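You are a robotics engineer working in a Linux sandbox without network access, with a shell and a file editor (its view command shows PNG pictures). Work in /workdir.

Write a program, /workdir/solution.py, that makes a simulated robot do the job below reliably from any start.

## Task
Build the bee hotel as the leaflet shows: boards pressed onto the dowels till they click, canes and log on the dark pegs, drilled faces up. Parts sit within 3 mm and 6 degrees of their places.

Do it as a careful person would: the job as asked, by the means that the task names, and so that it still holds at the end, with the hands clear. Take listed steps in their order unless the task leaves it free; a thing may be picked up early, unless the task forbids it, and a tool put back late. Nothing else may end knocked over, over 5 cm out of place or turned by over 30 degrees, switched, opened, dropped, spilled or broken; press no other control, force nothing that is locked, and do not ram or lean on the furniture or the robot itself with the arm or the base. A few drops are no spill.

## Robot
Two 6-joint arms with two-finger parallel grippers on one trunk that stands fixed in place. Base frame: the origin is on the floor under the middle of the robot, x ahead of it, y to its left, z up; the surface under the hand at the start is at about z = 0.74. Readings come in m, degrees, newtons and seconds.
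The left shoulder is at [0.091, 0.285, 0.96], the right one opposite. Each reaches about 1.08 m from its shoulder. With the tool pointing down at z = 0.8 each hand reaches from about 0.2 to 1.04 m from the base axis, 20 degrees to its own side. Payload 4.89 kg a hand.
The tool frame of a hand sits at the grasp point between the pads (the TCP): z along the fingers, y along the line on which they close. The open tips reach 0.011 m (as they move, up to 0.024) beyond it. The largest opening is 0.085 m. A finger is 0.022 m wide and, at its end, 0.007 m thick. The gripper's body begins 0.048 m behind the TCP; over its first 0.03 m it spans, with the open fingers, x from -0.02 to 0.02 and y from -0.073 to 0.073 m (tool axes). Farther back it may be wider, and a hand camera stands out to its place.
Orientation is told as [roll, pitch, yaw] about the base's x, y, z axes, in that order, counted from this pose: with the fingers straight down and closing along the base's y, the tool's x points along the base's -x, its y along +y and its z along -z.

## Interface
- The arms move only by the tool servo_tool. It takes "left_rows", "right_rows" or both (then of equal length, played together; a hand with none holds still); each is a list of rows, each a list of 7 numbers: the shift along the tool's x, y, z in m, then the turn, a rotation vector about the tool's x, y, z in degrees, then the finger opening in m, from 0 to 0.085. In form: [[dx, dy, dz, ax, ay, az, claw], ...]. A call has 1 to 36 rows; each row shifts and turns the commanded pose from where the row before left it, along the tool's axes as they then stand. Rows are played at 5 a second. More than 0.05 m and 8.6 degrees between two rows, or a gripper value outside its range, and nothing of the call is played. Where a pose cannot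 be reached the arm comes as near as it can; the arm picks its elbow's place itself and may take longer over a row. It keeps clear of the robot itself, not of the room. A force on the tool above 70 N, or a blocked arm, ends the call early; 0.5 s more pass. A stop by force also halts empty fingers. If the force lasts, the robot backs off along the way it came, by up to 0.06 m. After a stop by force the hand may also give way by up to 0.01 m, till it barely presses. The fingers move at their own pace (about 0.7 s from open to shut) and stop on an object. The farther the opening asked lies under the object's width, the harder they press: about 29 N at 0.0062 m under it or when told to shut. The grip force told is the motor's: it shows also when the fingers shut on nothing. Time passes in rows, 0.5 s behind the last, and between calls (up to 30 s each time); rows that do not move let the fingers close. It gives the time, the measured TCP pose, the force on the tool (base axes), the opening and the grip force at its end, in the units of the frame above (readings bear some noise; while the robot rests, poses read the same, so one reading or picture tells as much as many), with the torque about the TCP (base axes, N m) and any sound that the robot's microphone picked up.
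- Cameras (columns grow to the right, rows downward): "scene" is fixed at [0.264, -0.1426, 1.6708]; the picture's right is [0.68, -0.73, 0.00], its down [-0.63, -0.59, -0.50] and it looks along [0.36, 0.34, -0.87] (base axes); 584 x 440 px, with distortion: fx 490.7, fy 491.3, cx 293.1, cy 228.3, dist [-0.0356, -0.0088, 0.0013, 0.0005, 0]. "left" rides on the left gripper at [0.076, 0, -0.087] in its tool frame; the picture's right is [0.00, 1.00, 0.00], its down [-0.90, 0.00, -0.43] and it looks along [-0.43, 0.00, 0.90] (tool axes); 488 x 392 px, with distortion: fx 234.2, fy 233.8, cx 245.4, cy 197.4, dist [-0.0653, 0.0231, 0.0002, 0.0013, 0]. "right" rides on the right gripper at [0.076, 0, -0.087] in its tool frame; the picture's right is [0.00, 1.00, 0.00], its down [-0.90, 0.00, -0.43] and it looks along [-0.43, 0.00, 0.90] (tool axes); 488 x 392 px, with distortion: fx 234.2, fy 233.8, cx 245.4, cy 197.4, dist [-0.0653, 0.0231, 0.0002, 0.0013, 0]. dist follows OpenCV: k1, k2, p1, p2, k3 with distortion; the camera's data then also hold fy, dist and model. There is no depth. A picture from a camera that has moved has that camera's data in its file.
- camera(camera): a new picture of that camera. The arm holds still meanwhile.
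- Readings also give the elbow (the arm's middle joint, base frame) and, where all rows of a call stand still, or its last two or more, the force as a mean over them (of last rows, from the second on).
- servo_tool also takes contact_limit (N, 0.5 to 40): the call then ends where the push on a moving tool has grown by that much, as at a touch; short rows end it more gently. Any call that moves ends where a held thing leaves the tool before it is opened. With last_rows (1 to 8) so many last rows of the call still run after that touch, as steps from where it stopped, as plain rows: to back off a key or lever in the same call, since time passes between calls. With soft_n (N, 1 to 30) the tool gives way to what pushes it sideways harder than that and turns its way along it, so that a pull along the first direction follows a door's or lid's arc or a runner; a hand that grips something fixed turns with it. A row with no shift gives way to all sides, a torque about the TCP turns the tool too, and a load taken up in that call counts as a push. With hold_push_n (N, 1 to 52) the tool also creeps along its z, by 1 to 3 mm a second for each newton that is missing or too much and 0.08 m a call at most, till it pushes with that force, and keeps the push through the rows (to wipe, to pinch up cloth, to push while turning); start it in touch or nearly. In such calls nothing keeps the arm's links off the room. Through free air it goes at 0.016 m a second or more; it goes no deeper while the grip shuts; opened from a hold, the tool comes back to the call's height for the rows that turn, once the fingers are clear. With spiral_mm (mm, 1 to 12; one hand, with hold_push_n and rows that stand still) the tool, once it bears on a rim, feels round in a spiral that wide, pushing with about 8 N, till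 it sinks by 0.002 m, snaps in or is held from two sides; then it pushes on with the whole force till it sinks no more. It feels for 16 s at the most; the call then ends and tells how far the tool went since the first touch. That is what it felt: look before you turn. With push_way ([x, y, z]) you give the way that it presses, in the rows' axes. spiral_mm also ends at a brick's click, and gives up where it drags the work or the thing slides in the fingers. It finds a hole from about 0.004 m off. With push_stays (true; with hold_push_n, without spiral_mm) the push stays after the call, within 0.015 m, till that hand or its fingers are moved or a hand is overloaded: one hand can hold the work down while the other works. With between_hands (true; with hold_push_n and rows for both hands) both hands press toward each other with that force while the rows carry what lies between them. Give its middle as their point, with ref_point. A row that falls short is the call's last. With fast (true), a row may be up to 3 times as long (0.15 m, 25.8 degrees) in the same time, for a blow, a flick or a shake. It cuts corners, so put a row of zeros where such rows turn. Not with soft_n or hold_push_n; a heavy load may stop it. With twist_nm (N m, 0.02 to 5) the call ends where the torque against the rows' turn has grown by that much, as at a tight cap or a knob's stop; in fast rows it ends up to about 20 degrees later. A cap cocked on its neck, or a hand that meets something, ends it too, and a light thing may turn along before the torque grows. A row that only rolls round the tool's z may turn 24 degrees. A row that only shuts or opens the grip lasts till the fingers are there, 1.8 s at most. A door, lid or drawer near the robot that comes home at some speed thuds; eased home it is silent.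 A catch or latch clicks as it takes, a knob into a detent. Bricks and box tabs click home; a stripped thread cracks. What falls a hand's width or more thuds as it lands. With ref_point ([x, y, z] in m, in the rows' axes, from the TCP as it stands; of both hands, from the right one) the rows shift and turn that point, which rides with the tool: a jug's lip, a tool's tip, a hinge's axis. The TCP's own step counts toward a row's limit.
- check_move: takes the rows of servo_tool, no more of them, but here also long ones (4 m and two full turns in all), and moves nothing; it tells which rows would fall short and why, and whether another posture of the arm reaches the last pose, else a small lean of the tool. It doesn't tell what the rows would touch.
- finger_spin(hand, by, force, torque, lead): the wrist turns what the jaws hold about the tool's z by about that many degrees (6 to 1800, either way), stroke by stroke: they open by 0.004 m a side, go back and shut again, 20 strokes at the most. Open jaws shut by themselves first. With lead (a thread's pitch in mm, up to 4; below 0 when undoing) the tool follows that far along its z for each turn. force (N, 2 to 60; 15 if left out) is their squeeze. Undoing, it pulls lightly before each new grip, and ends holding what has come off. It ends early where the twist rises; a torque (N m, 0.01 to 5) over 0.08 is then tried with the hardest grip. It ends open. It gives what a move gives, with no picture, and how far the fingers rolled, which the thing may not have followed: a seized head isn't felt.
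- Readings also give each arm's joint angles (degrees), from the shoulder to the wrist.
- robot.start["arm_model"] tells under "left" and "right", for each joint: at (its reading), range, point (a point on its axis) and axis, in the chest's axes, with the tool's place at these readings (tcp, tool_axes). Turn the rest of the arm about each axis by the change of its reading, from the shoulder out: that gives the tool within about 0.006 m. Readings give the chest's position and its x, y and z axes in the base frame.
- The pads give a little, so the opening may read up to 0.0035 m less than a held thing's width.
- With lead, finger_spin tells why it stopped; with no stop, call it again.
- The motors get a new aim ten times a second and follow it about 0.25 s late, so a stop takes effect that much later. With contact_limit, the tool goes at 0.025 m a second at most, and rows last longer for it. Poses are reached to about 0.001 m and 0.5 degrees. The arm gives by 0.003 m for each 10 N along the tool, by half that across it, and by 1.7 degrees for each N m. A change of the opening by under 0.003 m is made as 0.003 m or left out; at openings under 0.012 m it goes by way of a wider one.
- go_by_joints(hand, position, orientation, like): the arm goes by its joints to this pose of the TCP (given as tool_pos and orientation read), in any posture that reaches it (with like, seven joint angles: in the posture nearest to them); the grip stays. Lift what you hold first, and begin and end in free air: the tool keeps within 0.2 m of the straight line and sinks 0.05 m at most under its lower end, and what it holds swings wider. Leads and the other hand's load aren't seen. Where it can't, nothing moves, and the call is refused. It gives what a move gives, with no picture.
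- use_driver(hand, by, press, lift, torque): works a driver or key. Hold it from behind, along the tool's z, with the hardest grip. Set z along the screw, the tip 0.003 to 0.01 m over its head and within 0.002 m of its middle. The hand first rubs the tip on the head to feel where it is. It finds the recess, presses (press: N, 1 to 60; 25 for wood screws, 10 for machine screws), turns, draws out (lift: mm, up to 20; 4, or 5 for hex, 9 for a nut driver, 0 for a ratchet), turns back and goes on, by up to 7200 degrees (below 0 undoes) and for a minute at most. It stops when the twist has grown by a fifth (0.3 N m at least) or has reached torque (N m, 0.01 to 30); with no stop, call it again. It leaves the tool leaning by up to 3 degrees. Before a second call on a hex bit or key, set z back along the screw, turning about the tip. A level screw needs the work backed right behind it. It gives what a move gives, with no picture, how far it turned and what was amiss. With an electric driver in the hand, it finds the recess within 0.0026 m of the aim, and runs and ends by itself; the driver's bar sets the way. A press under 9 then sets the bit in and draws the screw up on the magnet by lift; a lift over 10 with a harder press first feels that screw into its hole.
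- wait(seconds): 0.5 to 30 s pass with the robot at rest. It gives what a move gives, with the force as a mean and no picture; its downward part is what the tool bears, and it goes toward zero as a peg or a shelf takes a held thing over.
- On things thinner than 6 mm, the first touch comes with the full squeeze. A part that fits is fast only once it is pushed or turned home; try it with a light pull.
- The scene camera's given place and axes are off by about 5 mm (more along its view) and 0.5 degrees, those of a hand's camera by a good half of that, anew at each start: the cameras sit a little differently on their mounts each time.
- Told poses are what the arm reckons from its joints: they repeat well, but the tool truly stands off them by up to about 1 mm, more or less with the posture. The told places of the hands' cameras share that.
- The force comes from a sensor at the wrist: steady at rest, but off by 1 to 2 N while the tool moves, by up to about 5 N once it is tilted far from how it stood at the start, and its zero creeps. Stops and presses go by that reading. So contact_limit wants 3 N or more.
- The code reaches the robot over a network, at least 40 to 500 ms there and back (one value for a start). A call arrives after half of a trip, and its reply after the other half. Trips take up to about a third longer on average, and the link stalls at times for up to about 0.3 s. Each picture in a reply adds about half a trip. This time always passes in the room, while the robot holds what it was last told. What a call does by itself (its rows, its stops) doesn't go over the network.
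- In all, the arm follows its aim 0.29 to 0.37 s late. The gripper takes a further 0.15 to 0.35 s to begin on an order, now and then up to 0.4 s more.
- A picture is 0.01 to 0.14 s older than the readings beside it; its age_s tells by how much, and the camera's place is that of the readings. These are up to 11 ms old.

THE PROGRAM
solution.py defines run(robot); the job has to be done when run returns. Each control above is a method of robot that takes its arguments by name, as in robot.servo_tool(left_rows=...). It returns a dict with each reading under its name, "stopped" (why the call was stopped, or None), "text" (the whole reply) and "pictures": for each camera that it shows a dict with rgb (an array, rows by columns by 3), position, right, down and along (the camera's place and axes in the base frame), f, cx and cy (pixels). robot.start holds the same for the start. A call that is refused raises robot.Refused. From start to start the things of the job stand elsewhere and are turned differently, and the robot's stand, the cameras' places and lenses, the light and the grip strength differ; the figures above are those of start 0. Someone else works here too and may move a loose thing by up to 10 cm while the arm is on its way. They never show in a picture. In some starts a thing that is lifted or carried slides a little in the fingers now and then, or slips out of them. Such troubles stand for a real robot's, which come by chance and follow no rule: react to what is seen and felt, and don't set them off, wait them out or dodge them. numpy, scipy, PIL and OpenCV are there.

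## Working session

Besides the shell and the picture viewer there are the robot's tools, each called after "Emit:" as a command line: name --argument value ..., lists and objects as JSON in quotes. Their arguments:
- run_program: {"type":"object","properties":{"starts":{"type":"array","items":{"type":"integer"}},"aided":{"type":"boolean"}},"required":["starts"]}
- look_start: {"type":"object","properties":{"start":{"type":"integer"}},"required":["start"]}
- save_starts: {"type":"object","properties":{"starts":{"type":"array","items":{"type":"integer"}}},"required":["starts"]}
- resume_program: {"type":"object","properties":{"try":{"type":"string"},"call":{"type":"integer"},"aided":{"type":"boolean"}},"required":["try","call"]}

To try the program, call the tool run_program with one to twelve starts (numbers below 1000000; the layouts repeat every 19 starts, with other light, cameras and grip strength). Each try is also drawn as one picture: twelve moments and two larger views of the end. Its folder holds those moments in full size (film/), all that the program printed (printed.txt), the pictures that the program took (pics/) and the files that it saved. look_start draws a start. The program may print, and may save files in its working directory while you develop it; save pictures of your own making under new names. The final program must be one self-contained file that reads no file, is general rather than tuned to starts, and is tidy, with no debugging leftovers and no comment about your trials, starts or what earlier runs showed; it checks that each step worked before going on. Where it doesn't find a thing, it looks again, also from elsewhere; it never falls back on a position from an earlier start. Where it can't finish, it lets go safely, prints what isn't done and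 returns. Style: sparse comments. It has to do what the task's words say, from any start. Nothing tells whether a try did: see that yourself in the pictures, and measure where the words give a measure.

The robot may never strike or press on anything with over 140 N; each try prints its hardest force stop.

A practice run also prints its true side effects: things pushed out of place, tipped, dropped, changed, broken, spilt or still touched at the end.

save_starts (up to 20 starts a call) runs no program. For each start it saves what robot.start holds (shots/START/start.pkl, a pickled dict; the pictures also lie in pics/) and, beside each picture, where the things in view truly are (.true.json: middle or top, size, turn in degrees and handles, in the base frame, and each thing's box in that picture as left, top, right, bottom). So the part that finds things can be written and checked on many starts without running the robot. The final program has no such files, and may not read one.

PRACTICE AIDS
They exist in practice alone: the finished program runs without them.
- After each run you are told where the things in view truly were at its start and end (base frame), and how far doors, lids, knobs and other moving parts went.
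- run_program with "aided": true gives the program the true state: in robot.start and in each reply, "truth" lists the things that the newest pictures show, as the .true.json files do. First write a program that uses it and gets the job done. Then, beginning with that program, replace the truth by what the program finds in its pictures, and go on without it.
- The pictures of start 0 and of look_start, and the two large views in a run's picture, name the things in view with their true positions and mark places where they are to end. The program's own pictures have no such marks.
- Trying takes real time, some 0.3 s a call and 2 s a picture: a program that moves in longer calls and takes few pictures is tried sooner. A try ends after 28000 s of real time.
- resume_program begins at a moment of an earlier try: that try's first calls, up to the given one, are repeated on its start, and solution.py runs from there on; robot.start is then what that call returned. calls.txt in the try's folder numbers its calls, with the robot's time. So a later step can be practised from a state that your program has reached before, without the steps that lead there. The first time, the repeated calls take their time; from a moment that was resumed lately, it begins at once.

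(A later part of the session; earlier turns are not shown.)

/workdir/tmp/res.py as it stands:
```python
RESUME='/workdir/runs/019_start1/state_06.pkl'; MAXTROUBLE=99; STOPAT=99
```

```bash
cd /workdir && cat src/e_job.py
```

```text
# ---------------------------------------------------------------- the job

SLACK = 18
TRIES = 6
FLOOR_FACE = -78.5
LOOKOUTS = {
    "right": ((0.6, -0.02), (0.8, -0.02), (0.8, -0.24), (0.6, -0.24)),
    "left": ((0.6, 0.58), (0.8, 0.56), (0.8, 0.34), (0.8, 0.12), (0.6, 0.12), (0.6, 0.34)),
}

Grasp = collections.namedtuple("Grasp", "cost arm thing hold")


def levelled(T, like):
    """The pose like, moved and turned on the level as far as T is."""
    R = turn("z", heading((T[:3, :3] @ like[:3, :3].T)[:, 0]))
    return pose((*T[:2, 3], like[2, 3]), R @ like[:3, :3])


class Job:
    def __init__(self, robot):
        self.left, self.right = Arm(robot, "left"), Arm(robot, "right")
        self.hotel, self.clutter = None, None
        self.loose, self.built, self.near_hotel = [], [], False

    # ------------------------------------------------------------ getting about

    def travel(self, arm, T):
        """Goes up, over everything and down to T, with the other arm and the leaflet out of the way."""
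        other = self.right if arm is self.left else self.left
        if np.linalg.norm(other.T[:3, 3] - other.rest[:3, 3]) > 0.02:
            other.fly(other.rest)
        arm.fly(arm.above(T))
        if arm.T[2, 3] > T[2, 3] + 3 * MM:
            arm.lower(T)

    def views(self, arm, poses):
        return [self.travel(arm, T) or arm.look() for T in poses if T is not None]

    # ------------------------------------------------------------ finding things

    def survey(self):
        """Looks over the bench for the hotel and for all parts that are not built in."""
        for shift, yaw in ((0, 0), (0.05, 30), (-0.05, -30)):
            views = []
            for arm in (self.right, self.left):
                arm.claw = arm.claw if arm.load else OPEN
                poses = [pose((x - abs(shift), y + shift, 1.05), facing(yaw)) for x, y in LOOKOUTS[arm.name]]
                views += self.views(arm, poses)
            first = self.hotel is None
            if not self.find_hotel(views[4:] if first else views, BENCH) or first and not self.calibrate(views[:4]):
                continue
            self.clutter, self.loose = clutter(views), []
            wanted = collections.Counter(step.kind for step in STEPS[len(self.built):])
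            for kind, count in wanted.items():
                self.loose += detect(kind, count, views, [self.hotel] + self.loose)
            if len(self.loose) == wanted.total():
                return
        if self.hotel is None:
            raise Trouble("the back board is not to be seen")

    def find_hotel(self, views, area):
        """Finds the hotel by its red ridge post and its outline."""
        last = self.hotel or Thing("back", pose((TABLE + PLATE) * UP))
        poses = [T for _, T in candidates(last, COLOURS["roof"], views, area, 5)] + [last.T] * bool(self.hotel)
        fits = [fit(Thing("back", T, shape=last.shape), views, reaches=(6, 4, 3, 2)) for T in poses]
        note("find_hotel", [round(r[1], 2) for r in fits])  #dev
        T, share = max(fits, key=lambda f: f[1], default=(None, 0))
        if share > 0.55:
            self.hotel = Thing("back", levelled(T, last.T), shape=last.shape)
        return share > 0.55

    def calibrate(self, right_views):
        """Corrects the poses of both hand cameras on the back board."""
        sights = [self.left.viewpoint(self.hotel.T[:3, 3], yaw, 0.25, lean) for yaw, lean in ((-75, 0), (0, -12), (0, 15), (90, 0))]
        for arm, views, free in ((self.left, self.views(self.left, sights), RESTING), (self.right, right_views, RESTING / 1000)):
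            T, share = fit(self.hotel, views, free=free, reaches=(8, 6, 4, 3, 2, 1.5), calibrate=True)
            note("calibrate", arm.name, show(T), share, tshow(arm.fix))  #dev
            if share > 0.6:
                self.hotel.T = levelled(T, self.hotel.T)
                continue
            arm.fix[:] = np.eye(4)
            if arm is self.left:
                self.hotel = None
                return False
        return True

    def sight_hotel(self, view, step=None):
        """Takes the hotel's pose from a view of the left hand. Returns whether it still stands about where it stood."""
        newest = [Thing(step.kind, self.hotel.T @ step.place)] if step else []
        T, share = refit(self.hotel, [view], self.loose + newest)
        note("hotel", show(T), share)  #dev
        if share < 0.55:
            middle = self.hotel.T[:3, 3]
            views = self.views(self.left, [self.left.viewpoint(middle, yaw, 0.33) for yaw in (-45, 0, 45)])
            if not self.find_hotel(views, middle[:2] + [[-0.26], [0.26]]):
                raise Trouble("the hotel is not where it was")
            return False
        moved = apart(self.hotel.shape, self.hotel.T, T)
        self.hotel.T = levelled(T, self.hotel.T)
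        return moved < 4 * MM

    def within(self, P):
        cells = ((P[:, :2] - BENCH[0]) / CELL).astype(int).clip(0, np.array(self.clutter.shape) - 1)
        return self.clutter[tuple(cells.T)]

    def bare_spots(self):
        spots = grid(BENCH, TABLE, 0.015).reshape(-1, 3)
        return spots[(self.within(spots) < -0.025) & (np.linalg.norm(spots - self.hotel.T[:3, 3], axis=1) > 0.13)]

    def gauge_load(self):
        """Measures the left hand's load against bare table, and grips it anew if little of it is left in the fingers."""
        arm = self.left
        T = arm.above(arm.T)
        eye, foot = (T @ MOUNT)[:3, 3], (T @ arm.load.H)[:3, 3]
        behind = eye + (foot - eye) * (eye[2] - TABLE) / (eye[2] - foot[2])
        spots = self.bare_spots()
        costs = np.linalg.norm(spots - behind, axis=1) + 6 * np.maximum(self.within(spots), -0.05)
        poses = (shifted(T, P - behind) for P in spots[np.argsort(costs)])
        self.travel(arm, next((W for W in poses if W[0, 3] < LANE and arm.reaches(W)), T))
        arm.gauge(arm.look())

    # ------------------------------------------------------------ fetching

    def cost(self, arm, T, width, thing=None):
        """How awkward a grasp pose is; inf where it is out of reach or the hand has no room."""
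        if not arm.reaches(T, raised(T, 0.135)):
            return np.inf
        hand = gripper(width + SLACK, True)
        near = [t for t in self.loose + [self.hotel] if t is not thing and np.linalg.norm(t.middle - T[:3, 3]) < 0.25]
        P = apply(T, hand.wire)
        room = min([gap(hand, T, t.shape, t.T) for t in near] + [P[:, 2].min() - TABLE])
        if room < 2 * MM:
            return np.inf
        inside = self.within(P)
        risk = np.mean((inside > 0) & (P[:, 2] < TABLE + 0.1 + inside))
        spare, _, roll = arm.posture(raised(T, 0.135))
        lean = angle(T[:3, 2], -UP)
        return abs(roll) / 120 + lean / 20 + max(0.008 - room, 0) * 300 + max(0.04 - spare, 0) * 20 + risk * 10

    def grasps(self, things, arms, holds):
        """All workable grasps, the best first."""
        found = []
        for thing, arm, grip in itertools.product(things, arms, holds):
            for spin in turns(thing.kind):
                cost = self.cost(arm, thing.T @ spin @ grip, SIZE[thing.kind][1], thing)
                if np.isfinite(cost):
                    found.append(Grasp(cost, arm, thing, spin @ grip))
        return sorted(found, key=lambda g: g.cost)

    def pick(self, grasp, grip):
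        _, arm, thing, tool = grasp
        width = SIZE[thing.kind][1] * MM
        arm.claw = min(width + SLACK * MM, OPEN)
        self.travel(arm, arm.above(thing.T @ tool))
        T, share = refit(thing, [arm.look()], self.loose + [self.hotel])
        note("pick", arm.name, thing.kind, show(T), share, tshow(inv(thing.T) @ T))  #dev
        if share < 0.48 or np.linalg.norm(T[:3, 3] - thing.T[:3, 3]) > 0.01:
            raise Trouble(f"the {thing.kind} is not where it was")
        thing.T = levelled(T, thing.T)
        arm.go(arm.above(thing.T @ tool))
        arm.lower(thing.T @ tool)
        arm.grip(0)
        if abs(arm.opening - width) > 4 * MM:
            raise Trouble(f"the {arm.name} hand did not get hold of the {thing.kind}")
        arm.load = Load(thing.kind, nudge(twist(inv(arm.T) @ thing.T @ tool) * [1, 0, 1, 0, 1, 0]) @ inv(grip))
        self.loose.remove(thing)
        note("gripped", arm.opening * 1000, arm.force)  #dev
        arm.go(raised(arm.T, 0.03), pace=0.008)
        arm.go(arm.above(arm.T))
        arm.gauge(arm.look())

    def set_down(self, arm):
        """Stands the load on a free spot of the table from which the left hand can take it."""
        kind, H = arm.load
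        width, corners = SIZE[kind][1], SHAPES[kind].wire[::5]
        options = []
        for P in self.bare_spots():
            for yaw in (0, -40, 40, -80, 80, 180):
                T = flat(*P, heading(P - arm.base) + yaw)
                if arm.reaches(raised(T, 0.135) @ inv(H)) and self.left.reaches(raised(T, 0.135) @ hold(kind, 20), spare=0.04):
                    room = -self.within(apply(T, corners)).max()
                    far = np.linalg.norm(P - self.hotel.T[:3, 3]) + np.linalg.norm(P - arm.T[:3, 3])
                    if room > 0.015:
                        options.append((far - 10 * min(room, 0.045) + abs(arm.posture(T @ inv(H))[2]) / 500, T))
        for _, T in sorted(options, key=lambda o: o[0]):
            thing = Thing(kind, T)
            if min(gap(thing.shape, T, t.shape, t.T) for t in self.loose + [self.hotel]) < 0.028:
                continue
            if np.isfinite(self.cost(arm, T @ inv(H), width)) and self.grasps([thing], [self.left], [hold(kind, 28)]):
                break
        else:
            raise Trouble(f"there is no room to stand the {kind}")
        note("set_down", show(T))  #dev
        self.travel(arm, raised(T, 0.012) @ inv(H))
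        arm.feel(0.02, 3)
        thing.T = levelled(arm.T @ H, T)
        arm.release(0.016)
        self.loose.append(thing)
        arm.go(arm.above(arm.T), pace=0.02)

    def fetch(self, step):
        """Gets a part for the step into the left hand, by way of the table where it stands too far off."""
        for _ in range(3):
            things = [t for t in self.loose if t.kind == step.kind]
            if not things:
                raise Trouble(f"no {step.kind} is to be seen")
            grip = hold(step.kind, step.depth, step.along)
            flip = min((0, 180), key=lambda a: abs(self.left.posture(self.hotel.T @ step.place @ flat(0, 0, 0, a) @ grip)[2]))
            grip = hold(step.kind, step.depth, -step.along if flip else step.along)
            direct = self.grasps(things, [self.left], [grip])
            if direct:
                return self.pick(direct[0], grip)
            for leans in ((0,), (-15, 15), (-30, 30), (-45, 45)):
                holds = [hold(step.kind, 28, 0, lean) for lean in leans]
                options = [(g, h) for h in holds for g in self.grasps(things, [self.left, self.right], [h])]
                if options:
                    break
            else:
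                raise Trouble(f"the {step.kind} is out of reach")
            grasp, grip = min(options, key=lambda o: o[0].cost)
            self.pick(grasp, grip)
            self.set_down(grasp.arm)
        raise Trouble(f"the {step.kind} could not be brought near")

    # ------------------------------------------------------------ building

    def goal(self, step, height=0.0, aside=0.0, change=np.eye(4)):
        """The left tool's pose with its load that high over its place."""
        H = self.left.load.H
        poses = [self.hotel.T @ pose(aside * step.aside + height * UP) @ change @ step.place @ flat(0, 0, 0, a) @ inv(H) for a in (0, 180)]
        if step.along:
            return min(poses, key=lambda T: (T[:3, 3] @ self.hotel.T[:3, 1]))
        return min(poses, key=lambda T: abs(self.left.posture(T)[2]))

    def height(self):
        """How high the left hand's load is over the back board."""
        return (self.left.T @ self.left.load.H)[2, 3] - self.hotel.T[2, 3]

    def approach(self, step, height):
        """Brings the load down to that height beside its place, looking at it and at the hotel on the way."""
        arm, gauged = self.left, 0
        for _ in range(TRIES):
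            self.travel(arm, arm.above(self.goal(step, 0, 1)))
            for low in (False, True):
                if low:
                    arm.go(arm.above(self.goal(step, 0, 1)))
                    arm.lower(self.goal(step, height, 1))
                view = arm.look()
                if gauged < 2 and arm.gauge(view, anew=False):
                    note("SLID")  #dev
                    self.gauge_load()
                    gauged += 1
                    break
                if not self.sight_hotel(view):
                    break
            else:
                return
        raise Trouble("the hotel does not stand still")

    def tip_in(self, step):
        """Dips one lower edge of a block into the frame, sets it against the floor board and rights the block."""
        arm, first = self.left, step.place[0, 3] < 0

        def tipped(x, y, z, degrees):
            edge = pose(np.array([x, FLOOR_FACE + y, z]) * MM, turn("x", degrees))
            return self.goal(step, change=edge @ pose((0, 0.0235 - step.place[1, 3], 0)))

        x = 3 if first else -1.5
        arm.go(tipped(3, 3, 75, 7), pace=0.008)
        arm.align(tipped(x, 3, 73, 7), arm.load.H[:3, 3])
        arm.go(tipped(x, 3, 66, 7), pace=0.004, contact_limit=6)
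        arm.go(*[tipped(x, -0.5 - k / 2, 66, 7 - 1.75 * k) for k in range(5)], pace=0.004)
        note("tipped", arm.force)  #dev
        arm.go(tipped(x, -2.5, 50, 0), pace=0.004, contact_limit=8)
        arm.go(tipped(-1.5 if first else -1, -2, 30, 0), pace=0.004, contact_limit=8)

    def insert(self, step):
        """Sets the load in its place, or lets it sink there from where the fingers run out of room."""
        arm = self.left
        hand = gripper(SIZE[step.kind][1] + 5, True)
        free = next(z for z in np.arange(0, 0.06, MM) if gap(hand, self.goal(step, z), self.hotel.shape, self.hotel.T) > 0.9 * MM)
        entry = 0.076 if step.kind == "block" else max(free, PIN + 0.005)
        self.approach(step, entry + 0.002)
        if step.kind == "block":
            self.tip_in(step)
        else:
            arm.align(self.goal(step, entry, -0.1 * step.blind), arm.load.H[:3, 3])
            note("aligned", tshow(inv(self.goal(step, entry) @ arm.load.H) @ arm.T @ arm.load.H), "free", free)  #dev
        if not step.blind:
            end, enough = free or -0.004, max(free + 0.003, 0.008)
            touched = arm.feel(self.height() - end, 6)
            note("felt", touched, self.height() * 1000, arm.force)  #dev
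            if self.height() > enough:
                arm.push(10, spiral_mm=3)
                note("spiral", self.height() * 1000, arm.force)  #dev
            if self.height() > enough:
                arm.feel(self.height() - end, 8)
            if self.height() > enough:
                raise Trouble(f"the {step.kind} does not go in")
        arm.release(0.005)
        arm.move(raised(arm.T, (step.depth + 5) * MM), pace=0.008)
        return free < 2 * MM

    def fingers_at(self, place, x, y, z, opening=0, degrees=0):
        """The left tool's pose with the finger tips at that point (mm) of a place's frame."""
        T = self.hotel.T @ place @ pose(np.array([x, y, z]) * MM + tip(opening * MM) * UP)
        return min((T @ flat(0, 0, 0, degrees + a) @ pose(R=DOWN) for a in (0, 180)), key=lambda T: abs(self.left.posture(T)[2]))

    def touch(self, step):
        """Sets the shut fingers on the part's top. Returns the tool's pose for a part that is home."""
        arm = self.left
        options = [self.fingers_at(step.place, 0, y, SIZE[step.kind][2], 0, a) for y in (0, -6, 6) for a in (0, 90)]
        T = next((T for T in options if gap(gripper(0, True), T, self.hotel.shape, self.hotel.T) > 1.5 * MM), options[0])
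        arm.grip(0)
        arm.go(raised(T, max(arm.T[2, 3] - T[2, 3], 0.022)))
        if not arm.feel(arm.T[2, 3] - T[2, 3] + 0.005):
            raise Trouble(f"the {step.kind} is not felt in its place")
        note("press touch", (arm.T[2, 3] - T[2, 3]) * 1000)  #dev
        return T

    def square_up(self, step, way):
        """Brings a board that stands on its dowels flush with the row of canes: at one end, or at its face for way 0."""
        arm, side = self.left, np.sign(step.aside[1])
        if way:
            opening, y, start, end = 9, -8 * side, 66 * way, 56.5 * way
        else:
            width = 43 if side > 0 else 30
            opening, y, start, end = width + 20, (5 - width / 2) * side, 0, 0
        arm.go(raised(arm.T, 0.025), pace=0.01)
        arm.claw = opening * MM
        arm.go(self.fingers_at(step.place, start, y, 105, opening))
        arm.lower(self.fingers_at(step.place, start, y, 52, opening))
        if way:
            arm.move(self.fingers_at(step.place, end, y, 52, opening), pace=0.002, contact_limit=8)
            arm.move(self.fingers_at(step.place, start, y, 52, opening), pace=0.004)
        else:
            arm.grip((width - 2) * MM)
            arm.grip(opening * MM)
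        arm.go(raised(arm.T, 0.06), pace=0.02)
        self.sight_hotel(arm.look(), step)

    def press(self, step):
        """Presses a board till it clicks, any other part lightly, and feels whether it is home."""
        arm = self.left
        T = self.touch(step)
        for way in (0, 1, -1, 0) if step.blind else ():
            if arm.T[2, 3] - T[2, 3] > 0.005:
                self.square_up(step, way)
                T = self.touch(step)
        if arm.T[2, 3] - T[2, 3] > 0.009:
            raise Trouble(f"the {step.kind} stands too high")
        for force in (28, 40) if step.kind in DOWEL_SPAN else (10,) * (arm.T[2, 3] - T[2, 3] > MM):
            arm.push(force)
            note("pressed", force, (arm.T[2, 3] - T[2, 3]) * 1000, arm.snaps)  #dev
            if arm.snaps:
                break
        proud = arm.T[2, 3] - T[2, 3]
        arm.move(raised(arm.T, 0.03), pace=0.01)
        if proud > 2 * MM or step.kind in DOWEL_SPAN and not arm.snaps and proud > 0.5 * MM:
            raise Trouble(f"the {step.kind} is not home")

    def seated(self, step):
        """Looks whether the step's part stands in its place."""
        arm = self.left
        arm.claw = OPEN
        for yaw in (None, -30, 30):
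            T = arm.T if yaw is None else arm.viewpoint(self.hotel.T[:3, 3] + 0.07 * UP, yaw, 0.17)
            if T is None:
                continue
            self.travel(arm, arm.above(T))
            view = arm.look()
            if not self.sight_hotel(view, step):
                continue
            thing = Thing(step.kind, self.hotel.T @ step.place, TABLE + PLATE)
            T, share = fit(thing, [view], [self.hotel], SEATED, thing.T)
            note("seated", tshow(inv(thing.T) @ T), share, apart(thing.shape, thing.T, T) * 1000, true_load(arm, thing))  #dev
            if share > 0.5 and apart(thing.shape, thing.T, T) < 4 * MM:
                return True
        return False

    def recover(self, step):
        """Gets the hands clear and looks anew. Returns whether the step's part is in the hotel."""
        for arm in (self.left, self.right):
            if not arm.load:
                arm.grip(max(arm.opening + 0.004, 0.016) if arm.opening < 0.06 else arm.opening)
            arm.move(raised(arm.T, 0.03), pace=0.008)
            arm.move(arm.above(arm.T))
        if self.right.load:
            self.set_down(self.right)
        if self.left.load:
            self.gauge_load()
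            return False
        if self.near_hotel and self.seated(step):
            return True
        self.survey()
        return False

    def carry_out(self, step):
        inside, trouble = False, None
        for _ in range(TRIES):
            try:
                if trouble:
                    inside = self.recover(step)
                if not inside:
                    self.near_hotel = False
                    if not self.left.load:
                        self.fetch(step)
                    self.near_hotel, self.left.snaps = True, 0
                    bottomed = self.insert(step)
                if inside or not bottomed or step.kind in DOWEL_SPAN:
                    self.press(step)
                if not self.seated(step):
                    raise Trouble(f"the {step.kind} is not in its place")
                self.hotel.shape = self.hotel.shape.joined(SHAPES[step.kind], step.place)
                self.built.append(step)
                return
            except Trouble as error:
                trouble = error
                print(f"part {len(self.built) + 1}: {trouble}")
                note("TROUBLE", trouble)  #dev
                stop_here()  #dev
        raise trouble

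    def build(self):
        if self.hotel is None:
            self.survey()
        for step in STEPS[len(self.built):]:
            checkpoint(self)  #dev
            self.carry_out(step)

    def finish(self):
        """Stands down what is still held and takes the hands away."""
        for arm in (self.left, self.right):
            try:
                if arm.load:
                    self.set_down(arm)
                arm.fly(arm.rest)
            except Trouble as trouble:
                print(trouble)


def run(robot):
    robot = Spy(robot)  #dev
    job = Job(robot)
    restore(job)  #dev
    try:
        job.build()
    except (Trouble, robot.Refused) as trouble:
        print(f"Stopped: {trouble}. Not built in:", ", ".join(step.kind for step in STEPS[len(job.built):]))
    else:
        print("The bee hotel is built.")
    job.finish()
```

```bash
cd /workdir && cat dev.py res.sh summ.py build.sh tmp/mt.py; ls runs
```

```text
import json as _json
def load_view(path,opening=0.085,fix=None):
    p=_json.load(open(path.replace('.png','.json'))); p['rgb']=cv2.imread(path)[...,::-1].copy()
    return View(p,gripper(round(opening/MM)),np.eye(4) if fix is None else fix)
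def from_truth(t):
    kind=[k for k in SHAPES if k in t['name']][0]
    c=t['centre']
    if kind=='back': return Thing(kind,flat(c[0],c[1],TABLE+PLATE,t['yaw']))
    return Thing(kind,flat(c[0],c[1],t['foot_top_z'][0],t['yaw']+(90 if kind=='side' else 0)),0.772 if kind in DOWEL_SPAN else t['foot_top_z'][0])
def overlay(view,things,scale=2,others=None,crop=None):
    im=cv2.resize(view.rgb.astype(np.uint8)[...,::-1],None,fx=scale,fy=scale,interpolation=cv2.INTER_CUBIC)
    for t in things:
        P,D=view.edges(t.shape,t.T,[(o.shape,o.T) for o in (others or things) if o is not t],t.floor)
        if len(P):
            for p in (view.project(apply(t.T,P))+.5)*scale: cv2.circle(im,(int(p[0]),int(p[1])),scale//4,(255,255,0),-1)
    if crop: im=im[crop[1]*scale:crop[3]*scale,crop[0]*scale:crop[2]*scale]
    return im
def show(T):
    e=Rotation.from_matrix(T[:3,:3]).as_euler('xyz',degrees=True)
    return '[%.1f %.1f %.1f | %.2f %.2f %.2f]'%(*T[:3,3]*1000,*e)
def tshow(T):
    v=twist(T); return '[%.2f %.2f %.2f | %.2f %.2f %.2f]'%(*v[:3]*1000,*np.degrees(v[3:]))
_LOG=None
def note(*a):
    print(*[round(x,3) if isinstance(x,(float,np.floating)) else x for x in a],file=_LOG,flush=True)
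def log_reply(arm,reply):
    extra=[l[:110].replace('the force on the tool changed by as much as was asked; the commanded pose now lies on the r','touch') for l in reply['text'].split('\n') if l and not l.startswith(('left','right','clock','chest'))]
    if extra: note('      >',reply.get('clock'),arm.name,extra)

import pickle as _pickle, os as _os, time as _time
RESUME=None
class Spy:
    calls=0; truth=None
    def __init__(s,r): global _LOG; _LOG=open('log.txt','w'); s._r=r; s.start=r.start; s.Refused=r.Refused
    def __getattr__(s,n):
        f=getattr(s._r,n)
        def g(**k):
            Spy.calls+=1; o=f(**k)
            if n=='camera': Spy.truth=o.get('truth'); Spy.pic=Spy.calls
            return o
        return g
def true_load(arm,thing):
    if not Spy.truth: return ''
    c=[t for t in Spy.truth if thing.kind in t['name']]
    if not c: return ''
    t=min(c,key=lambda t:np.linalg.norm(t['centre']-thing.middle))
    d=(t['centre']-thing.middle)@thing.T[:3,:3]*1000
    return 'true %s tilt %s'%(np.round(d,1),t['tilt']) if np.linalg.norm(d)<40 else ''
def checkpoint(job):
    st=dict(calls=Spy.calls,hotel=job.hotel.T,n=len(job.built),loose=[(t.kind,t.T,t.floor) for t in job.loose],clutter=job.clutter.astype(np.float16),fix=(job.left.fix,job.right.fix),claw=job.left.claw)
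    _pickle.dump(st,open('state_%02d.pkl'%len(job.built),'wb')); note('checkpoint',len(job.built),'call',Spy.calls,STEPS[len(job.built)].kind,'cpu %.0f'%_time.process_time())
    if len(job.built)>=STOPAT: raise SystemExit('stop')
def restore(job):
    if not RESUME: return
    st=_pickle.load(open(RESUME,'rb')); Spy.calls=st['calls']
    job.built=list(STEPS[:st['n']]); sh=SHAPES['back']
    for s in job.built: sh=sh.joined(SHAPES[s.kind],s.place)
    job.hotel=Thing('back',st['hotel'],shape=sh); job.loose=[Thing(*t) for t in st['loose']]; job.clutter=st['clutter'].astype(np.float32)
    job.left.fix[:],job.right.fix[:]=st['fix']; job.left.claw=st['claw']

MAXTROUBLE=99; STOPAT=99
def stop_here():
    global MAXTROUBLE
    MAXTROUBLE-=1
    if MAXTROUBLE<0: raise SystemExit('too many troubles')
#!/bin/bash
# res.sh run step maxtrouble stopat
cd /workdir; printf "RESUME='/workdir/runs/$1/state_%02d.pkl'; MAXTROUBLE=${3:-99}; STOPAT=${4:-99}\n" $2 > tmp/res.py; ./build.sh dev.py tmp/res.py; grep "checkpoint $2 " runs/$1/*.txt -h; date
import sys,re,glob
for d in sorted(sum([glob.glob('runs/'+a+'*') for a in sys.argv[1:]],[])):
    out=[];n=-1;mins={}
    for l in open(d+'/log.txt'):
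        w=l.split()
        if not w: continue
        if w[0]=='checkpoint': n=int(w[1])
        def mn(k,v):
            if v<mins.get(k,(9,))[0]: mins[k]=(v,n)
        if w[0]=='hotel': mn('hotel',float(w[-1]))
        if w[0]=='pick': mn('pick',float(l.split(']')[1].split()[0]))
        if w[0]=='seated': mn('seated',float(l.split(']')[1].split()[0]))
        if w[0]=='load' and w[1]=='anew':
            mn('load',float(l.split(']')[1].split()[0]))
            z=float(w[4])
            if abs(z)>2.8: out.append(f'{n}:z{z:.0f}')
        if w[0]=='TROUBLE': out.append(f'{n}:!'+' '.join(w[1:])[:60])
        if w[0]=='SLID': out.append(f'{n}:SLID')
        if w[0]=='find_hotel' : out.append(f'{n}:find')
        if w[0]=='set_down': out.append(f'{n}:relay')
        if w[0]=='spiral': out.append(f'{n}:sp{last:.0f}>{float(w[1]):.0f}')
        if w[0]=='felt': last=float(w[2])
        if w[0]=='press' and float(w[2])>2.5: out.append(f'{n}:touch{float(w[2]):.0f}')
        if w[0]=='pressed' and w[1]=='40': out.append(f'{n}:p40')
        if w[0]=='>' and 'thud' in l: out.append(f'{n}:THUD')
    print(d[5:],'n=%d'%n,mins,'\n   ',', '.join(out))
#!/bin/bash
cd /workdir; cat src/*.py "$@" > solution.py
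MAXTROUBLE=4
002_start1
003_start0
004_start0
005_start0
006_start0
007_start0
008_start0
009_start0
010_start1
010_start2
010_start3
010_start4
010_start5
010_start6
011_start1
012_start1
013_start1
014_start1
015_start0
016_start0
017_start0
018_start0
019_start1
019_start2
019_start4
020_start1
021_start1
022_start3
022_start5
022_start6
022_start7
022_start8
022_start9
```

```bash
cd /workdir && ls runs/022_start6 runs/022_start6/film; sed -n '/checkpoint 5 /,$p' runs/022_start6/log.txt | cut -c1-220 | head -120; cat runs/022_start6/printed.txt
```

```text
runs/022_start6:
calls.txt
film
film.png
log.txt
pics
printed.txt
solution.py
state_00.pkl
state_01.pkl
state_02.pkl
state_03.pkl
state_04.pkl
state_05.pkl

runs/022_start6/film:
00_0s.png
01_22s.png
02_44s.png
03_97s.png
04_127s.png
05_150s.png
06_185s.png
07_220s.png
08_281s.png
09_382s.png
10_468s.png
11_586s.png
checkpoint 5 call 140 cross cpu 39
pick left cross [651.9 420.9 748.5 | -0.01 0.04 98.01] 0.956 [-0.08 0.62 0.05 | 0.00 0.02 -0.43]
gripped 12.1 [0.5 0.5 0.3]
load anew [-0.30 -1.03 0.12 | -1.17 0.50 -0.11] 0.847 0.86 true [ 0.4 -1.6  0.2] tilt 1
      > 280.7 left ['heard: thud', 'stopped in row 22 (left hand): the held thing left the tool; the commanded pose is now the measured one']
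TROUBLE the cross left the left hand
hotel [610.4 196.1 752.3 | 0.16 0.05 -95.88] 0.883
seated [0.18 0.32 -0.05 | -0.81 0.81 0.31] 0.508 2.095 
TROUBLE the cross is not felt in its place
hotel [610.6 196.0 752.0 | 0.09 0.06 -95.78] 0.883
seated [-0.51 0.19 -0.21 | 0.23 0.32 0.33] 0.324 0.847 
hotel [611.0 196.4 752.0 | 0.25 0.10 -95.73] 0.901
seated [-0.08 0.38 0.38 | 0.01 -0.98 -0.11] 0.362 1.768 
hotel [610.6 196.1 751.5 | 0.22 0.12 -95.85] 0.866
seated [-0.56 -0.39 -0.46 | -0.50 -0.90 -0.65] 0.395 2.216 
find_hotel [0.81, 0.35, 0.32, 0.34, 0.34, 0.81]
candidate cross [711.6 428.8 748.8 | -0.00 0.00 98.26] 0.441 0.829
candidate cross [770.9 436.7 748.5 | -0.01 0.01 97.88] 0.427 0.863
candidate cross [526.3 191.6 748.0 | 0.01 -0.00 87.63] 0.149 0.389
candidate cross [1073.3 336.5 748.0 | 0.00 0.00 6.84] 0.106 0.395
candidate cross [1058.0 333.4 747.9 | -0.00 -0.00 5.05] 0.102 0.375
candidate cross [1037.0 394.6 748.2 | -0.01 0.01 15.34] 0.095 0.305
candidate side [732.6 1.2 748.1 | -0.02 0.01 -0.82] 0.63 0.832
candidate side [733.2 61.0 748.1 | -0.01 -0.01 -0.81] 0.609 0.933
candidate side [1080.6 149.8 748.1 | 0.00 -0.00 176.61] 0.068 0.462
candidate side [570.2 -379.6 748.0 | -0.01 -0.00 90.51] 0.057 0.418
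candidate side [1099.2 149.9 748.1 | -0.00 -0.00 176.48] 0.053 0.31
candidate block [572.8 -171.2 739.8 | -0.01 0.01 74.89] 0.421 0.858
candidate block [565.6 25.1 739.9 | -0.02 0.00 2.72] 0.41 0.791
candidate block [569.2 -183.2 740.0 | -0.00 -0.00 73.07] 0.266 0.571
candidate block [565.3 -196.9 739.9 | 0.02 0.01 74.32] 0.153 0.458
candidate block [581.7 -186.8 740.0 | -0.00 -0.00 74.10] 0.123 0.447
candidate log [519.6 -94.8 739.4 | -0.00 0.00 12.00] 0.559 0.957
candidate log [539.1 159.0 740.0 | 0.00 0.01 12.00] 0.094 0.357
candidate log [543.1 214.3 739.9 | -0.00 -0.01 8.00] 0.087 0.398
candidate log [544.1 198.3 739.8 | -0.00 0.01 8.00] 0.082 0.316
candidate cane [604.9 233.8 752.1 | -0.01 0.01 -0.00] 0.265 0.945
candidate cane [601.4 196.7 752.0 | -0.00 0.00 -0.00] 0.253 0.784
candidate cane [598.6 158.1 751.9 | 0.00 -0.00 -0.00] 0.236 0.983
candidate cane [599.5 177.6 752.0 | -0.00 -0.00 0.00] 0.233 0.855
candidate cane [768.8 -124.9 751.8 | -0.02 0.02 -0.00] 0.225 0.891
candidate roof [714.0 566.2 747.4 | -0.03 0.01 87.48] 0.65 0.903
candidate roof [648.0 569.7 747.7 | -0.08 -0.01 87.92] 0.441 0.844
candidate roof [631.6 573.7 747.9 | 0.00 0.01 66.45] 0.156 0.457
candidate roof [770.4 -371.3 747.8 | -0.00 0.00 93.09] 0.141 0.412
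candidate roof [770.0 -358.7 748.0 | -0.00 -0.01 93.25] 0.139 0.372
find_hotel [0.81, 0.33, 0.34, 0.31, 0.33, 0.81]
candidate cross [711.3 428.5 748.4 | -0.01 0.01 98.00] 0.464 0.8
candidate cross [770.6 436.5 748.2 | -0.01 -0.00 97.93] 0.388 0.884
candidate cross [1033.3 485.8 747.8 | 0.01 0.00 175.49] 0.121 0.421
candidate cross [1017.9 486.4 747.9 | 0.01 -0.00 176.98] 0.121 0.384
candidate cross [1043.4 484.4 747.9 | 0.01 0.00 177.09] 0.118 0.43
candidate cross [520.0 194.0 748.1 | -0.02 -0.00 87.23] 0.117 0.395
candidate side [732.8 0.8 747.4 | -0.01 0.00 -0.85] 0.622 0.895
candidate side [733.3 60.7 747.6 | -0.01 0.01 -0.83] 0.613 0.949
candidate side [631.2 -381.7 748.0 | -0.00 -0.00 90.63] 0.053 0.658
candidate side [1090.7 199.1 748.0 | 0.01 0.00 157.66] 0.051 0.503
candidate side [708.8 -378.8 748.0 | 0.00 0.00 88.65] 0.047 0.474
candidate block [565.8 24.7 739.4 | -0.01 0.01 2.83] 0.418 0.856
candidate block [572.9 -171.9 739.3 | 0.01 0.02 75.12] 0.404 0.877
candidate block [569.2 -184.0 739.6 | 0.00 0.00 72.85] 0.245 0.538
candidate block [566.6 -198.6 739.9 | 0.01 0.01 79.56] 0.129 0.505
candidate block [552.7 24.7 739.7 | 0.03 0.02 88.52] 0.111 0.508
candidate log [519.4 -95.2 739.1 | 0.00 0.02 12.00] 0.546 0.951
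candidate log [534.1 201.3 740.1 | -0.00 -0.01 8.00] 0.067 0.339
candidate log [880.8 339.3 739.7 | 0.00 -0.00 8.00] 0.066 0.39
candidate log [532.0 160.9 740.2 | -0.01 -0.00 12.00] 0.062 0.345
candidate cane [602.7 215.2 752.1 | -0.01 0.01 -0.00] 0.247 0.651
candidate cane [605.1 233.9 752.0 | -0.01 0.01 -0.00] 0.24 0.825
candidate cane [599.6 176.9 752.0 | -0.01 0.01 -0.00] 0.235 0.796
candidate cane [599.1 158.5 751.8 | -0.00 -0.02 0.00] 0.233 0.835
candidate cane [768.9 -125.3 751.7 | -0.04 0.03 4.00] 0.221 0.879
candidate roof [713.5 565.8 747.4 | -0.04 0.00 87.55] 0.626 0.823
candidate roof [647.5 569.0 747.7 | -0.06 -0.00 87.89] 0.581 0.911
candidate roof [759.5 -343.9 748.1 | 0.00 0.00 91.69] 0.17 0.511
candidate roof [760.1 -370.8 748.0 | -0.00 -0.00 90.76] 0.149 0.504
candidate roof [758.9 -304.0 747.9 | -0.00 0.00 91.13] 0.073 0.471
find_hotel [0.77, 0.31, 0.3, 0.31, 0.35, 0.77]
candidate cross [711.5 428.6 748.5 | 0.00 0.01 97.81] 0.424 0.836
candidate cross [770.9 436.7 748.0 | -0.01 -0.00 98.00] 0.374 0.888
candidate cross [518.6 189.3 748.4 | -0.02 0.01 88.03] 0.116 0.4
candidate cross [520.2 228.4 747.9 | 0.00 -0.00 83.62] 0.112 0.399
candidate cross [1009.5 452.2 748.0 | 0.00 -0.00 156.17] 0.109 0.324
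candidate cross [1014.7 495.9 747.9 | -0.01 -0.00 0.42] 0.107 0.355
candidate side [733.1 61.1 748.5 | -0.02 0.01 -0.91] 0.626 0.908
candidate side [732.8 1.3 748.3 | -0.02 -0.01 -0.78] 0.614 0.871
candidate side [1086.2 293.9 748.0 | 0.00 -0.00 9.92] 0.066 0.355
candidate side [660.6 -380.0 747.3 | -0.00 0.00 90.16] 0.057 0.603
candidate side [709.6 -379.3 747.7 | 0.00 0.01 87.47] 0.046 0.538
candidate block [572.9 -171.2 739.7 | 0.02 0.03 74.75] 0.412 0.826
candidate block [565.7 25.2 740.0 | -0.01 0.02 3.15] 0.397 0.771
candidate block [569.4 -183.1 740.1 | 0.04 -0.01 73.87] 0.23 0.475
candidate block [560.5 -167.3 740.1 | 0.02 -0.01 73.83] 0.224 0.51
candidate block [553.1 24.4 740.0 | -0.03 0.00 3.68] 0.209 0.517
candidate log [519.5 -94.7 739.4 | -0.01 0.04 12.00] 0.544 0.889
candidate log [974.2 439.2 740.0 | 0.00 -0.00 4.00] 0.075 0.337
candidate log [534.8 257.3 740.2 | 0.00 -0.01 8.00] 0.061 0.332
candidate log [841.2 460.0 740.0 | 0.00 -0.00 -0.00] 0.061 0.44
candidate cane [604.9 233.4 751.9 | -0.01 0.00 -0.00] 0.257 0.784
candidate cane [598.5 159.0 752.0 | 0.00 0.00 0.00] 0.249 0.0
candidate cane [599.3 176.9 752.1 | -0.01 0.01 -0.00] 0.245 0.841
candidate cane [601.1 195.7 752.1 | -0.01 -0.00 0.00] 0.236 0.842
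candidate cane [603.0 214.8 751.9 | -0.00 0.01 -0.00] 0.236 0.855
candidate roof [713.3 566.1 747.6 | -0.02 -0.00 88.06] 0.608 0.936
candidate roof [647.6 568.8 748.0 | -0.02 0.02 87.61] 0.568 0.959
candidate roof [763.2 -349.8 747.9 | -0.01 -0.00 93.37] 0.204 0.369
candidate roof [762.2 -372.0 748.0 | -0.02 -0.01 92.93] 0.188 0.415
candidate roof [922.8 273.2 747.9 | 0.00 0.01 123.88] 0.086 0.37
pick left cross [770.4 437.6 748.1 | -0.01 0.02 97.98] 0.996 [0.97 0.38 0.05 | 0.00 0.02 -0.03]
gripped 12.1 [1.2 0.1 0.3]
load anew [-0.16 -1.08 0.64 | -1.21 0.53 -0.18] 0.846 0.849 true [-0.3 -1.2  1. ] tilt 1
load  [0.52 0.34 0.10 | 0.43 -1.38 -0.09] 0.749 0.784 true [0.8 0.7 0.7] tilt 0
hotel [610.6 196.2 752.0 | 0.15 0.04 -95.91] 0.9
load  [0.48 0.36 0.07 | 0.46 -0.56 -0.11] 0.864 0.85 true [ 0.1  1.2 -0.4] tilt 1
hotel [610.8 196.1 752.0 | 0.16 0.01 -95.81] 0.874
aligned [-0.33 0.45 -0.41 | -0.01 0.24 0.23] free 0.032
TROUBLE the cross is not felt in its place
hotel [610.2 195.9 752.2 | 0.04 0.01 -95.77] 0.733
seated [0.16 -0.07 -0.12 | 0.46 -0.20 -0.09] 0.378 0.721 
hotel [610.7 196.2 752.2 | 0.14 0.07 -95.65] 0.801
part 6: the cross left the left hand
part 6: the cross is not felt in its place
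part 6: the cross is not felt in its place
part 6: the cross is not felt in its place
part 6: the cross is not felt in its place
too many troubles
```

```bash
cd /workdir && for s in 3 5 7 9; do echo == $s; sed -n '1,/checkpoint 0 /p' runs/022_start$s/log.txt | cut -c1-150 | awk '{ if ($1=="candidate") printf "%s(%s,%s %s %s) ", $2,substr($3,2),$4,$(NF-1),$NF; else print "\n" $0}' ; done
```

```text
== 3

find_hotel [0.77, 0.26, 0.22, 0.42, 0.21]

calibrate left [688.2 326.2 751.2 | 0.14 -0.00 78.54] 0.851 [-0.93 -1.25 -4.31 | 0.12 -0.16 0.15]

calibrate right [688.2 326.2 752.0 | 0.00 -0.00 78.55] 0.885 [2.51 0.93 -1.15 | 0.08 -0.27 0.02]
cane(823.1,-38.6 0.259 0.85) cane(728.0,-27.0 0.257 0.859) cane(775.5,-32.8 0.247 0.852) cane(764.2,-128.4 0.233 0.802) cane(769.6,-80.7 0.224 0.816) cane(716.8,-122.4 0.22 0.836) cane(722.2,-74.7 0.219 0.924) cane(756.2,-148.8 0.041 0.286) cane(759.1,-113.6 0.039 0.355) cane(805.6,-37.0 0.037 0.42) cross(741.3,493.5 0.634 0.946) cross(681.6,498.7 0.575 0.945) cross(800.9,487.9 0.559 0.921) cross(974.3,346.3 0.075 0.382) cross(619.2,286.1 0.069 0.323) cross(719.2,371.0 0.066 0.312) side(749.2,109.6 0.593 0.891) side(756.2,169.1 0.58 0.932) side(593.3,-370.7 0.171 0.661) side(593.3,-385.3 0.165 0.55) side(593.2,-407.4 0.154 0.442) block(615.7,94.6 0.4 0.829) block(612.3,81.7 0.207 0.441) block(514.0,-233.7 0.048 0.254) block(917.6,-299.7 0.037 0.202) block(919.0,-278.3 0.036 0.211) log(555.0,-45.7 0.58 0.963) log(1113.1,348.9 0.1 0.328) log(1123.2,372.5 0.058 0.364) log(623.4,309.3 0.056 0.34) roof(789.1,643.0 0.636 0.846) roof(854.9,636.5 0.619 0.906) roof(771.7,-373.2 0.147 0.341) roof(771.3,-309.1 0.137 0.262) roof(770.8,-327.4 0.124 0.306) 
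find_hotel [0.84, 0.25, 0.23, 0.27, 0.27, 0.84]
cane(775.9,-33.5 0.243 0.82) cane(823.5,-39.4 0.243 0.86) cane(764.4,-129.3 0.24 0.786) cane(728.1,-27.9 0.237 0.887) cane(770.0,-81.5 0.232 0.851) cane(716.8,-123.6 0.229 0.884) cane(722.4,-75.7 0.217 0.887) cane(748.9,-150.5 0.052 0.303) cane(710.3,-143.6 0.043 0.397) cane(712.3,-108.6 0.04 0.363) cross(741.2,493.2 0.638 0.951) cross(681.6,498.5 0.636 0.957) cross(800.8,487.7 0.564 0.959) cross(979.9,361.4 0.076 0.368) cross(717.3,369.4 0.068 0.356) cross(623.8,285.2 0.065 0.336) side(756.4,168.7 0.569 0.947) side(749.3,109.2 0.55 0.88) side(588.6,-364.5 0.129 0.511) side(595.1,-372.2 0.126 0.704) side(598.0,-412.8 0.113 0.46) block(615.7,94.2 0.387 0.805) block(872.8,285.3 0.375 0.842) block(612.7,81.8 0.215 0.512) block(860.5,282.1 0.201 0.404) block(609.9,67.9 0.102 0.434) log(555.0,-46.5 0.595 0.928) log(675.1,294.2 0.062 0.403) log(663.3,307.3 0.057 0.279) log(679.0,309.5 0.054 0.339) roof(853.9,635.6 0.63 0.963) roof(789.0,642.6 0.552 0.904) roof(760.4,-304.8 0.272 0.455) roof(761.1,-370.9 0.171 0.46) roof(761.0,-345.6 0.169 0.447) 
checkpoint 0 call 52 cane cpu 62
== 5

find_hotel [0.87, 0.37, 0.37, 0.36, 0.42]

calibrate left [766.9 279.0 751.9 | 0.10 0.02 -88.02] 0.919 [1.00 -2.10 -3.98 | -0.04 0.35 0.14]

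calibrate right [766.9 279.0 752.0 | 0.00 0.00 -88.02] 0.887 [-0.10 4.81 -3.62 | -0.14 0.09 0.07]
cane(738.1,-15.6 0.234 0.88) cane(784.1,-28.5 0.232 0.846) cane(830.6,-41.4 0.223 0.839) cane(758.9,-121.4 0.22 0.832) cane(725.2,-61.9 0.22 0.89) cane(712.7,-108.4 0.208 0.858) cane(771.3,-75.0 0.205 0.852) cane(753.6,-142.5 0.038 0.447) cane(812.9,-40.0 0.037 0.517) cane(609.6,232.4 0.032 0.499) cross(736.2,456.7 0.478 0.939) cross(680.1,435.9 0.473 0.897) cross(792.4,477.7 0.428 0.908) cross(1102.2,434.5 0.09 0.419) cross(1092.9,498.0 0.086 0.321) cross(689.4,289.3 0.085 0.379) side(704.1,122.7 0.642 0.957) side(716.0,63.9 0.595 0.916) side(645.1,-372.9 0.136 0.536) side(643.2,-421.4 0.125 0.485) side(644.3,-389.8 0.121 0.419) block(613.6,-25.6 0.367 0.858) block(554.9,-302.2 0.083 0.422) block(554.9,-263.8 0.081 0.426) block(555.0,-287.9 0.08 0.425) block(554.9,-321.9 0.08 0.456) log(778.4,-224.2 0.561 0.917) log(1089.9,387.6 0.084 0.302) log(1069.5,466.9 0.069 0.404) log(919.6,485.9 0.067 0.517) roof(713.1,657.4 0.668 0.875) roof(647.1,659.8 0.538 0.942) roof(811.0,-372.9 0.221 0.409) roof(811.0,-311.7 0.213 0.411) roof(622.5,652.9 0.212 0.49) 
find_hotel [0.85, 0.41, 0.39, 0.36, 0.49, 0.85]
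cane(830.5,-41.3 0.223 0.777) cane(759.3,-120.8 0.223 0.801) cane(713.0,-108.0 0.221 0.793) cane(738.3,-15.2 0.218 0.834) cane(771.4,-74.6 0.216 0.801) cane(784.6,-28.0 0.214 0.805) cane(725.5,-61.6 0.207 0.752) cane(978.1,266.8 0.049 0.527) cane(746.9,-142.4 0.048 0.441) cane(769.4,-22.7 0.038 0.452) cross(680.2,435.8 0.458 0.871) cross(736.4,456.8 0.438 0.884) cross(792.7,477.7 0.382 0.867) cross(682.9,289.6 0.114 0.431) cross(683.6,252.1 0.112 0.47) cross(773.5,243.7 0.089 0.458) side(704.1,122.9 0.651 0.944) side(716.0,64.0 0.618 0.856) side(639.2,-366.4 0.116 0.421) side(648.5,-410.2 0.111 0.646) side(643.6,-387.3 0.098 0.453) block(614.3,-25.0 0.366 0.809) block(630.9,242.2 0.313 0.82) block(600.7,-26.1 0.192 0.536) block(616.1,-37.9 0.163 0.499) block(630.5,229.0 0.1 0.535) log(779.4,-223.3 0.561 0.918) log(1100.0,354.5 0.073 0.336) log(698.1,276.7 0.07 0.426) log(914.5,487.9 0.061 0.448) roof(713.1,657.2 0.666 0.945) roof(647.0,659.6 0.626 0.974) roof(804.0,-306.2 0.227 0.486) roof(804.3,-369.4 0.166 0.392) roof(804.3,-349.0 0.162 0.489) 
checkpoint 0 call 52 cane cpu 66
== 7

find_hotel [0.68, 0.24, 0.24, 0.23, 0.23]

calibrate left [626.8 205.9 751.4 | 0.07 -0.05 -0.45] 0.35 [-0.49 -2.31 -5.59 | -0.28 0.27 -0.01]

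find_hotel [0.74, 0.24, 0.25, 0.26, 0.26]

calibrate left [666.3 237.6 751.9 | 0.09 0.01 1.99] 0.838 [-1.84 -0.47 -6.57 | -0.16 0.17 0.03]

calibrate right [666.3 237.6 752.0 | 0.00 -0.00 2.00] 0.866 [0.15 0.46 -0.31 | 0.01 0.03 -0.08]
cane(762.7,-4.1 0.31 0.809) cane(808.0,9.8 0.287 0.799) cane(717.0,-18.7 0.287 0.824) cane(731.3,-64.2 0.283 0.799) cane(791.6,-95.8 0.282 0.705) cane(745.5,-110.2 0.274 0.743) cane(776.8,-50.2 0.273 0.742) cane(786.2,7.9 0.041 0.364) cane(739.4,-123.4 0.036 0.336) cane(733.0,-133.8 0.033 0.347) cross(730.6,419.4 0.575 0.846) cross(671.4,427.9 0.559 0.864) cross(789.8,410.7 0.483 0.905) cross(624.9,190.1 0.129 0.373) cross(959.3,523.0 0.114 0.368) cross(626.6,168.5 0.111 0.335) side(852.4,117.7 0.644 0.841) side(827.9,172.2 0.618 0.873) side(1115.6,155.6 0.05 0.392) side(860.8,792.2 0.047 0.386) side(834.5,792.2 0.046 0.325) block(582.0,-59.9 0.428 0.723) block(554.5,51.6 0.408 0.724) block(541.7,47.0 0.255 0.423) block(569.0,-61.7 0.207 0.441) block(583.7,-72.8 0.198 0.412) log(714.2,-180.7 0.607 0.901) log(634.6,163.1 0.065 0.313) log(643.2,225.5 0.063 0.327) log(659.4,236.4 0.061 0.336) roof(679.1,605.2 0.56 0.767) roof(621.1,574.5 0.526 0.72) roof(760.5,-344.7 0.196 0.408) roof(761.1,-372.2 0.181 0.474) roof(723.5,-373.3 0.067 0.437) 
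checkpoint 0 call 60 cane cpu 39
== 9

find_hotel [0.86, 0.32, 0.3, 0.4, 0.35]

calibrate left [812.5 306.2 751.7 | 0.15 -0.07 111.83] 0.906 [1.23 0.73 3.43 | -0.14 -0.08 0.39]

calibrate right [812.5 306.2 752.0 | -0.00 -0.00 111.84] 0.872 [1.21 -1.93 1.71 | -0.12 -0.22 0.21]
cane(777.9,-87.1 0.245 0.746) cane(825.9,-88.0 0.24 0.791) cane(875.1,7.0 0.227 0.7) cane(779.3,8.7 0.222 0.733) cane(826.3,-40.1 0.222 0.766) cane(778.6,-39.1 0.221 0.771) cane(827.0,7.6 0.213 0.636) cane(808.3,-39.3 0.043 0.456) cane(858.7,5.1 0.032 0.395) cane(766.8,-116.6 0.032 0.257) cross(698.1,476.8 0.576 0.559) cross(758.1,478.4 0.523 0.506) cross(637.9,475.3 0.418 0.571) cross(1016.5,418.7 0.09 0.488) cross(1025.6,428.7 0.079 0.421) cross(999.6,311.3 0.076 0.406) side(783.2,130.6 0.581 0.765) side(775.7,71.3 0.553 0.742) side(642.1,-363.4 0.142 0.455) side(641.7,-384.7 0.133 0.449) side(640.2,-417.2 0.133 0.405) block(914.7,-171.6 0.383 0.791) block(903.1,-173.7 0.185 0.564) block(926.6,-168.8 0.135 0.493) block(552.5,-296.6 0.086 0.424) block(552.5,-310.3 0.082 0.434) log(591.4,-26.4 0.523 0.876) log(1004.4,328.8 0.062 0.451) log(1005.0,419.1 0.061 0.397) log(790.0,343.0 0.054 0.36) roof(690.7,629.4 0.592 0.73) roof(749.8,657.8 0.561 0.721) roof(807.7,-371.8 0.179 0.381) roof(807.3,-305.1 0.168 0.366) roof(807.8,-356.3 0.16 0.406) 
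find_hotel [0.68, 0.33, 0.34, 0.35, 0.43, 0.68]
cane(875.2,5.8 0.237 0.816) cane(825.2,-89.7 0.235 0.777) cane(777.2,-88.9 0.231 0.814) cane(778.2,-40.7 0.219 0.841) cane(827.5,6.9 0.215 0.725) cane(826.0,-41.7 0.214 0.799) cane(779.2,7.7 0.212 0.802) cane(806.3,4.7 0.065 0.539) cane(760.7,-36.0 0.058 0.43) cane(757.2,-117.4 0.045 0.335) cross(696.9,476.1 0.569 0.554) cross(637.9,475.2 0.527 0.603) cross(757.3,478.2 0.45 0.545) cross(1016.4,431.2 0.095 0.403) cross(1007.5,292.1 0.095 0.395) cross(819.0,279.3 0.092 0.398) side(782.4,130.0 0.566 0.833) side(775.2,70.1 0.526 0.749) side(633.0,-368.1 0.123 0.457) side(646.6,-415.4 0.119 0.56) side(640.9,-395.6 0.104 0.466) block(914.6,-172.9 0.399 0.892) block(597.4,303.8 0.306 0.69) block(902.2,-175.0 0.233 0.557) block(926.0,-170.8 0.197 0.523) block(916.3,-186.4 0.163 0.505) log(591.2,-27.6 0.535 0.94) log(1031.0,121.0 0.091 0.535) log(835.5,306.1 0.08 0.343) log(1004.6,296.1 0.072 0.515) roof(690.3,629.6 0.606 0.636) roof(749.6,657.6 0.536 0.633) roof(799.2,-307.6 0.229 0.483) roof(799.2,-372.3 0.161 0.427) roof(797.6,-269.8 0.119 0.325) 
find_hotel [0.63, 0.37, 0.31, 0.33, 0.42, 0.62]
cane(826.8,-87.9 0.225 0.682) cane(779.0,-87.1 0.225 0.664) cane(826.4,-41.6 0.219 0.716) cane(828.2,7.9 0.216 0.698) cane(875.6,6.2 0.209 0.707) cane(779.7,-39.2 0.208 0.685) cane(779.6,7.9 0.205 0.624) cane(761.1,3.9 0.046 0.447) cane(761.3,-38.5 0.037 0.48) cane(808.7,2.9 0.035 0.415) cross(697.6,476.1 0.567 0.697) cross(637.2,474.4 0.498 0.67) cross(757.9,478.4 0.483 0.743) cross(951.3,403.2 0.176 0.385) cross(1019.7,429.2 0.121 0.487) cross(1022.1,444.2 0.1 0.49) side(783.9,130.7 0.567 0.709) side(775.0,71.2 0.549 0.669) side(642.1,-369.7 0.139 0.426) side(643.3,-406.8 0.111 0.403) side(704.3,-358.0 0.075 0.622) block(916.4,-171.0 0.341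 0.774) block(597.9,303.9 0.286 0.491) block(904.5,-173.8 0.194 0.527) block(929.3,-168.7 0.171 0.535) block(587.3,296.5 0.166 0.424) log(592.0,-25.9 0.461 0.591) log(973.2,356.7 0.103 0.263) log(998.4,341.7 0.092 0.413) log(961.6,370.9 0.073 0.264) roof(690.6,629.6 0.612 0.878) roof(750.1,657.8 0.587 0.885) roof(802.4,-311.4 0.192 0.367) roof(800.9,-369.9 0.179 0.392) roof(803.2,-349.6 0.176 0.34) 
checkpoint 0 call 74 cane cpu 95
```

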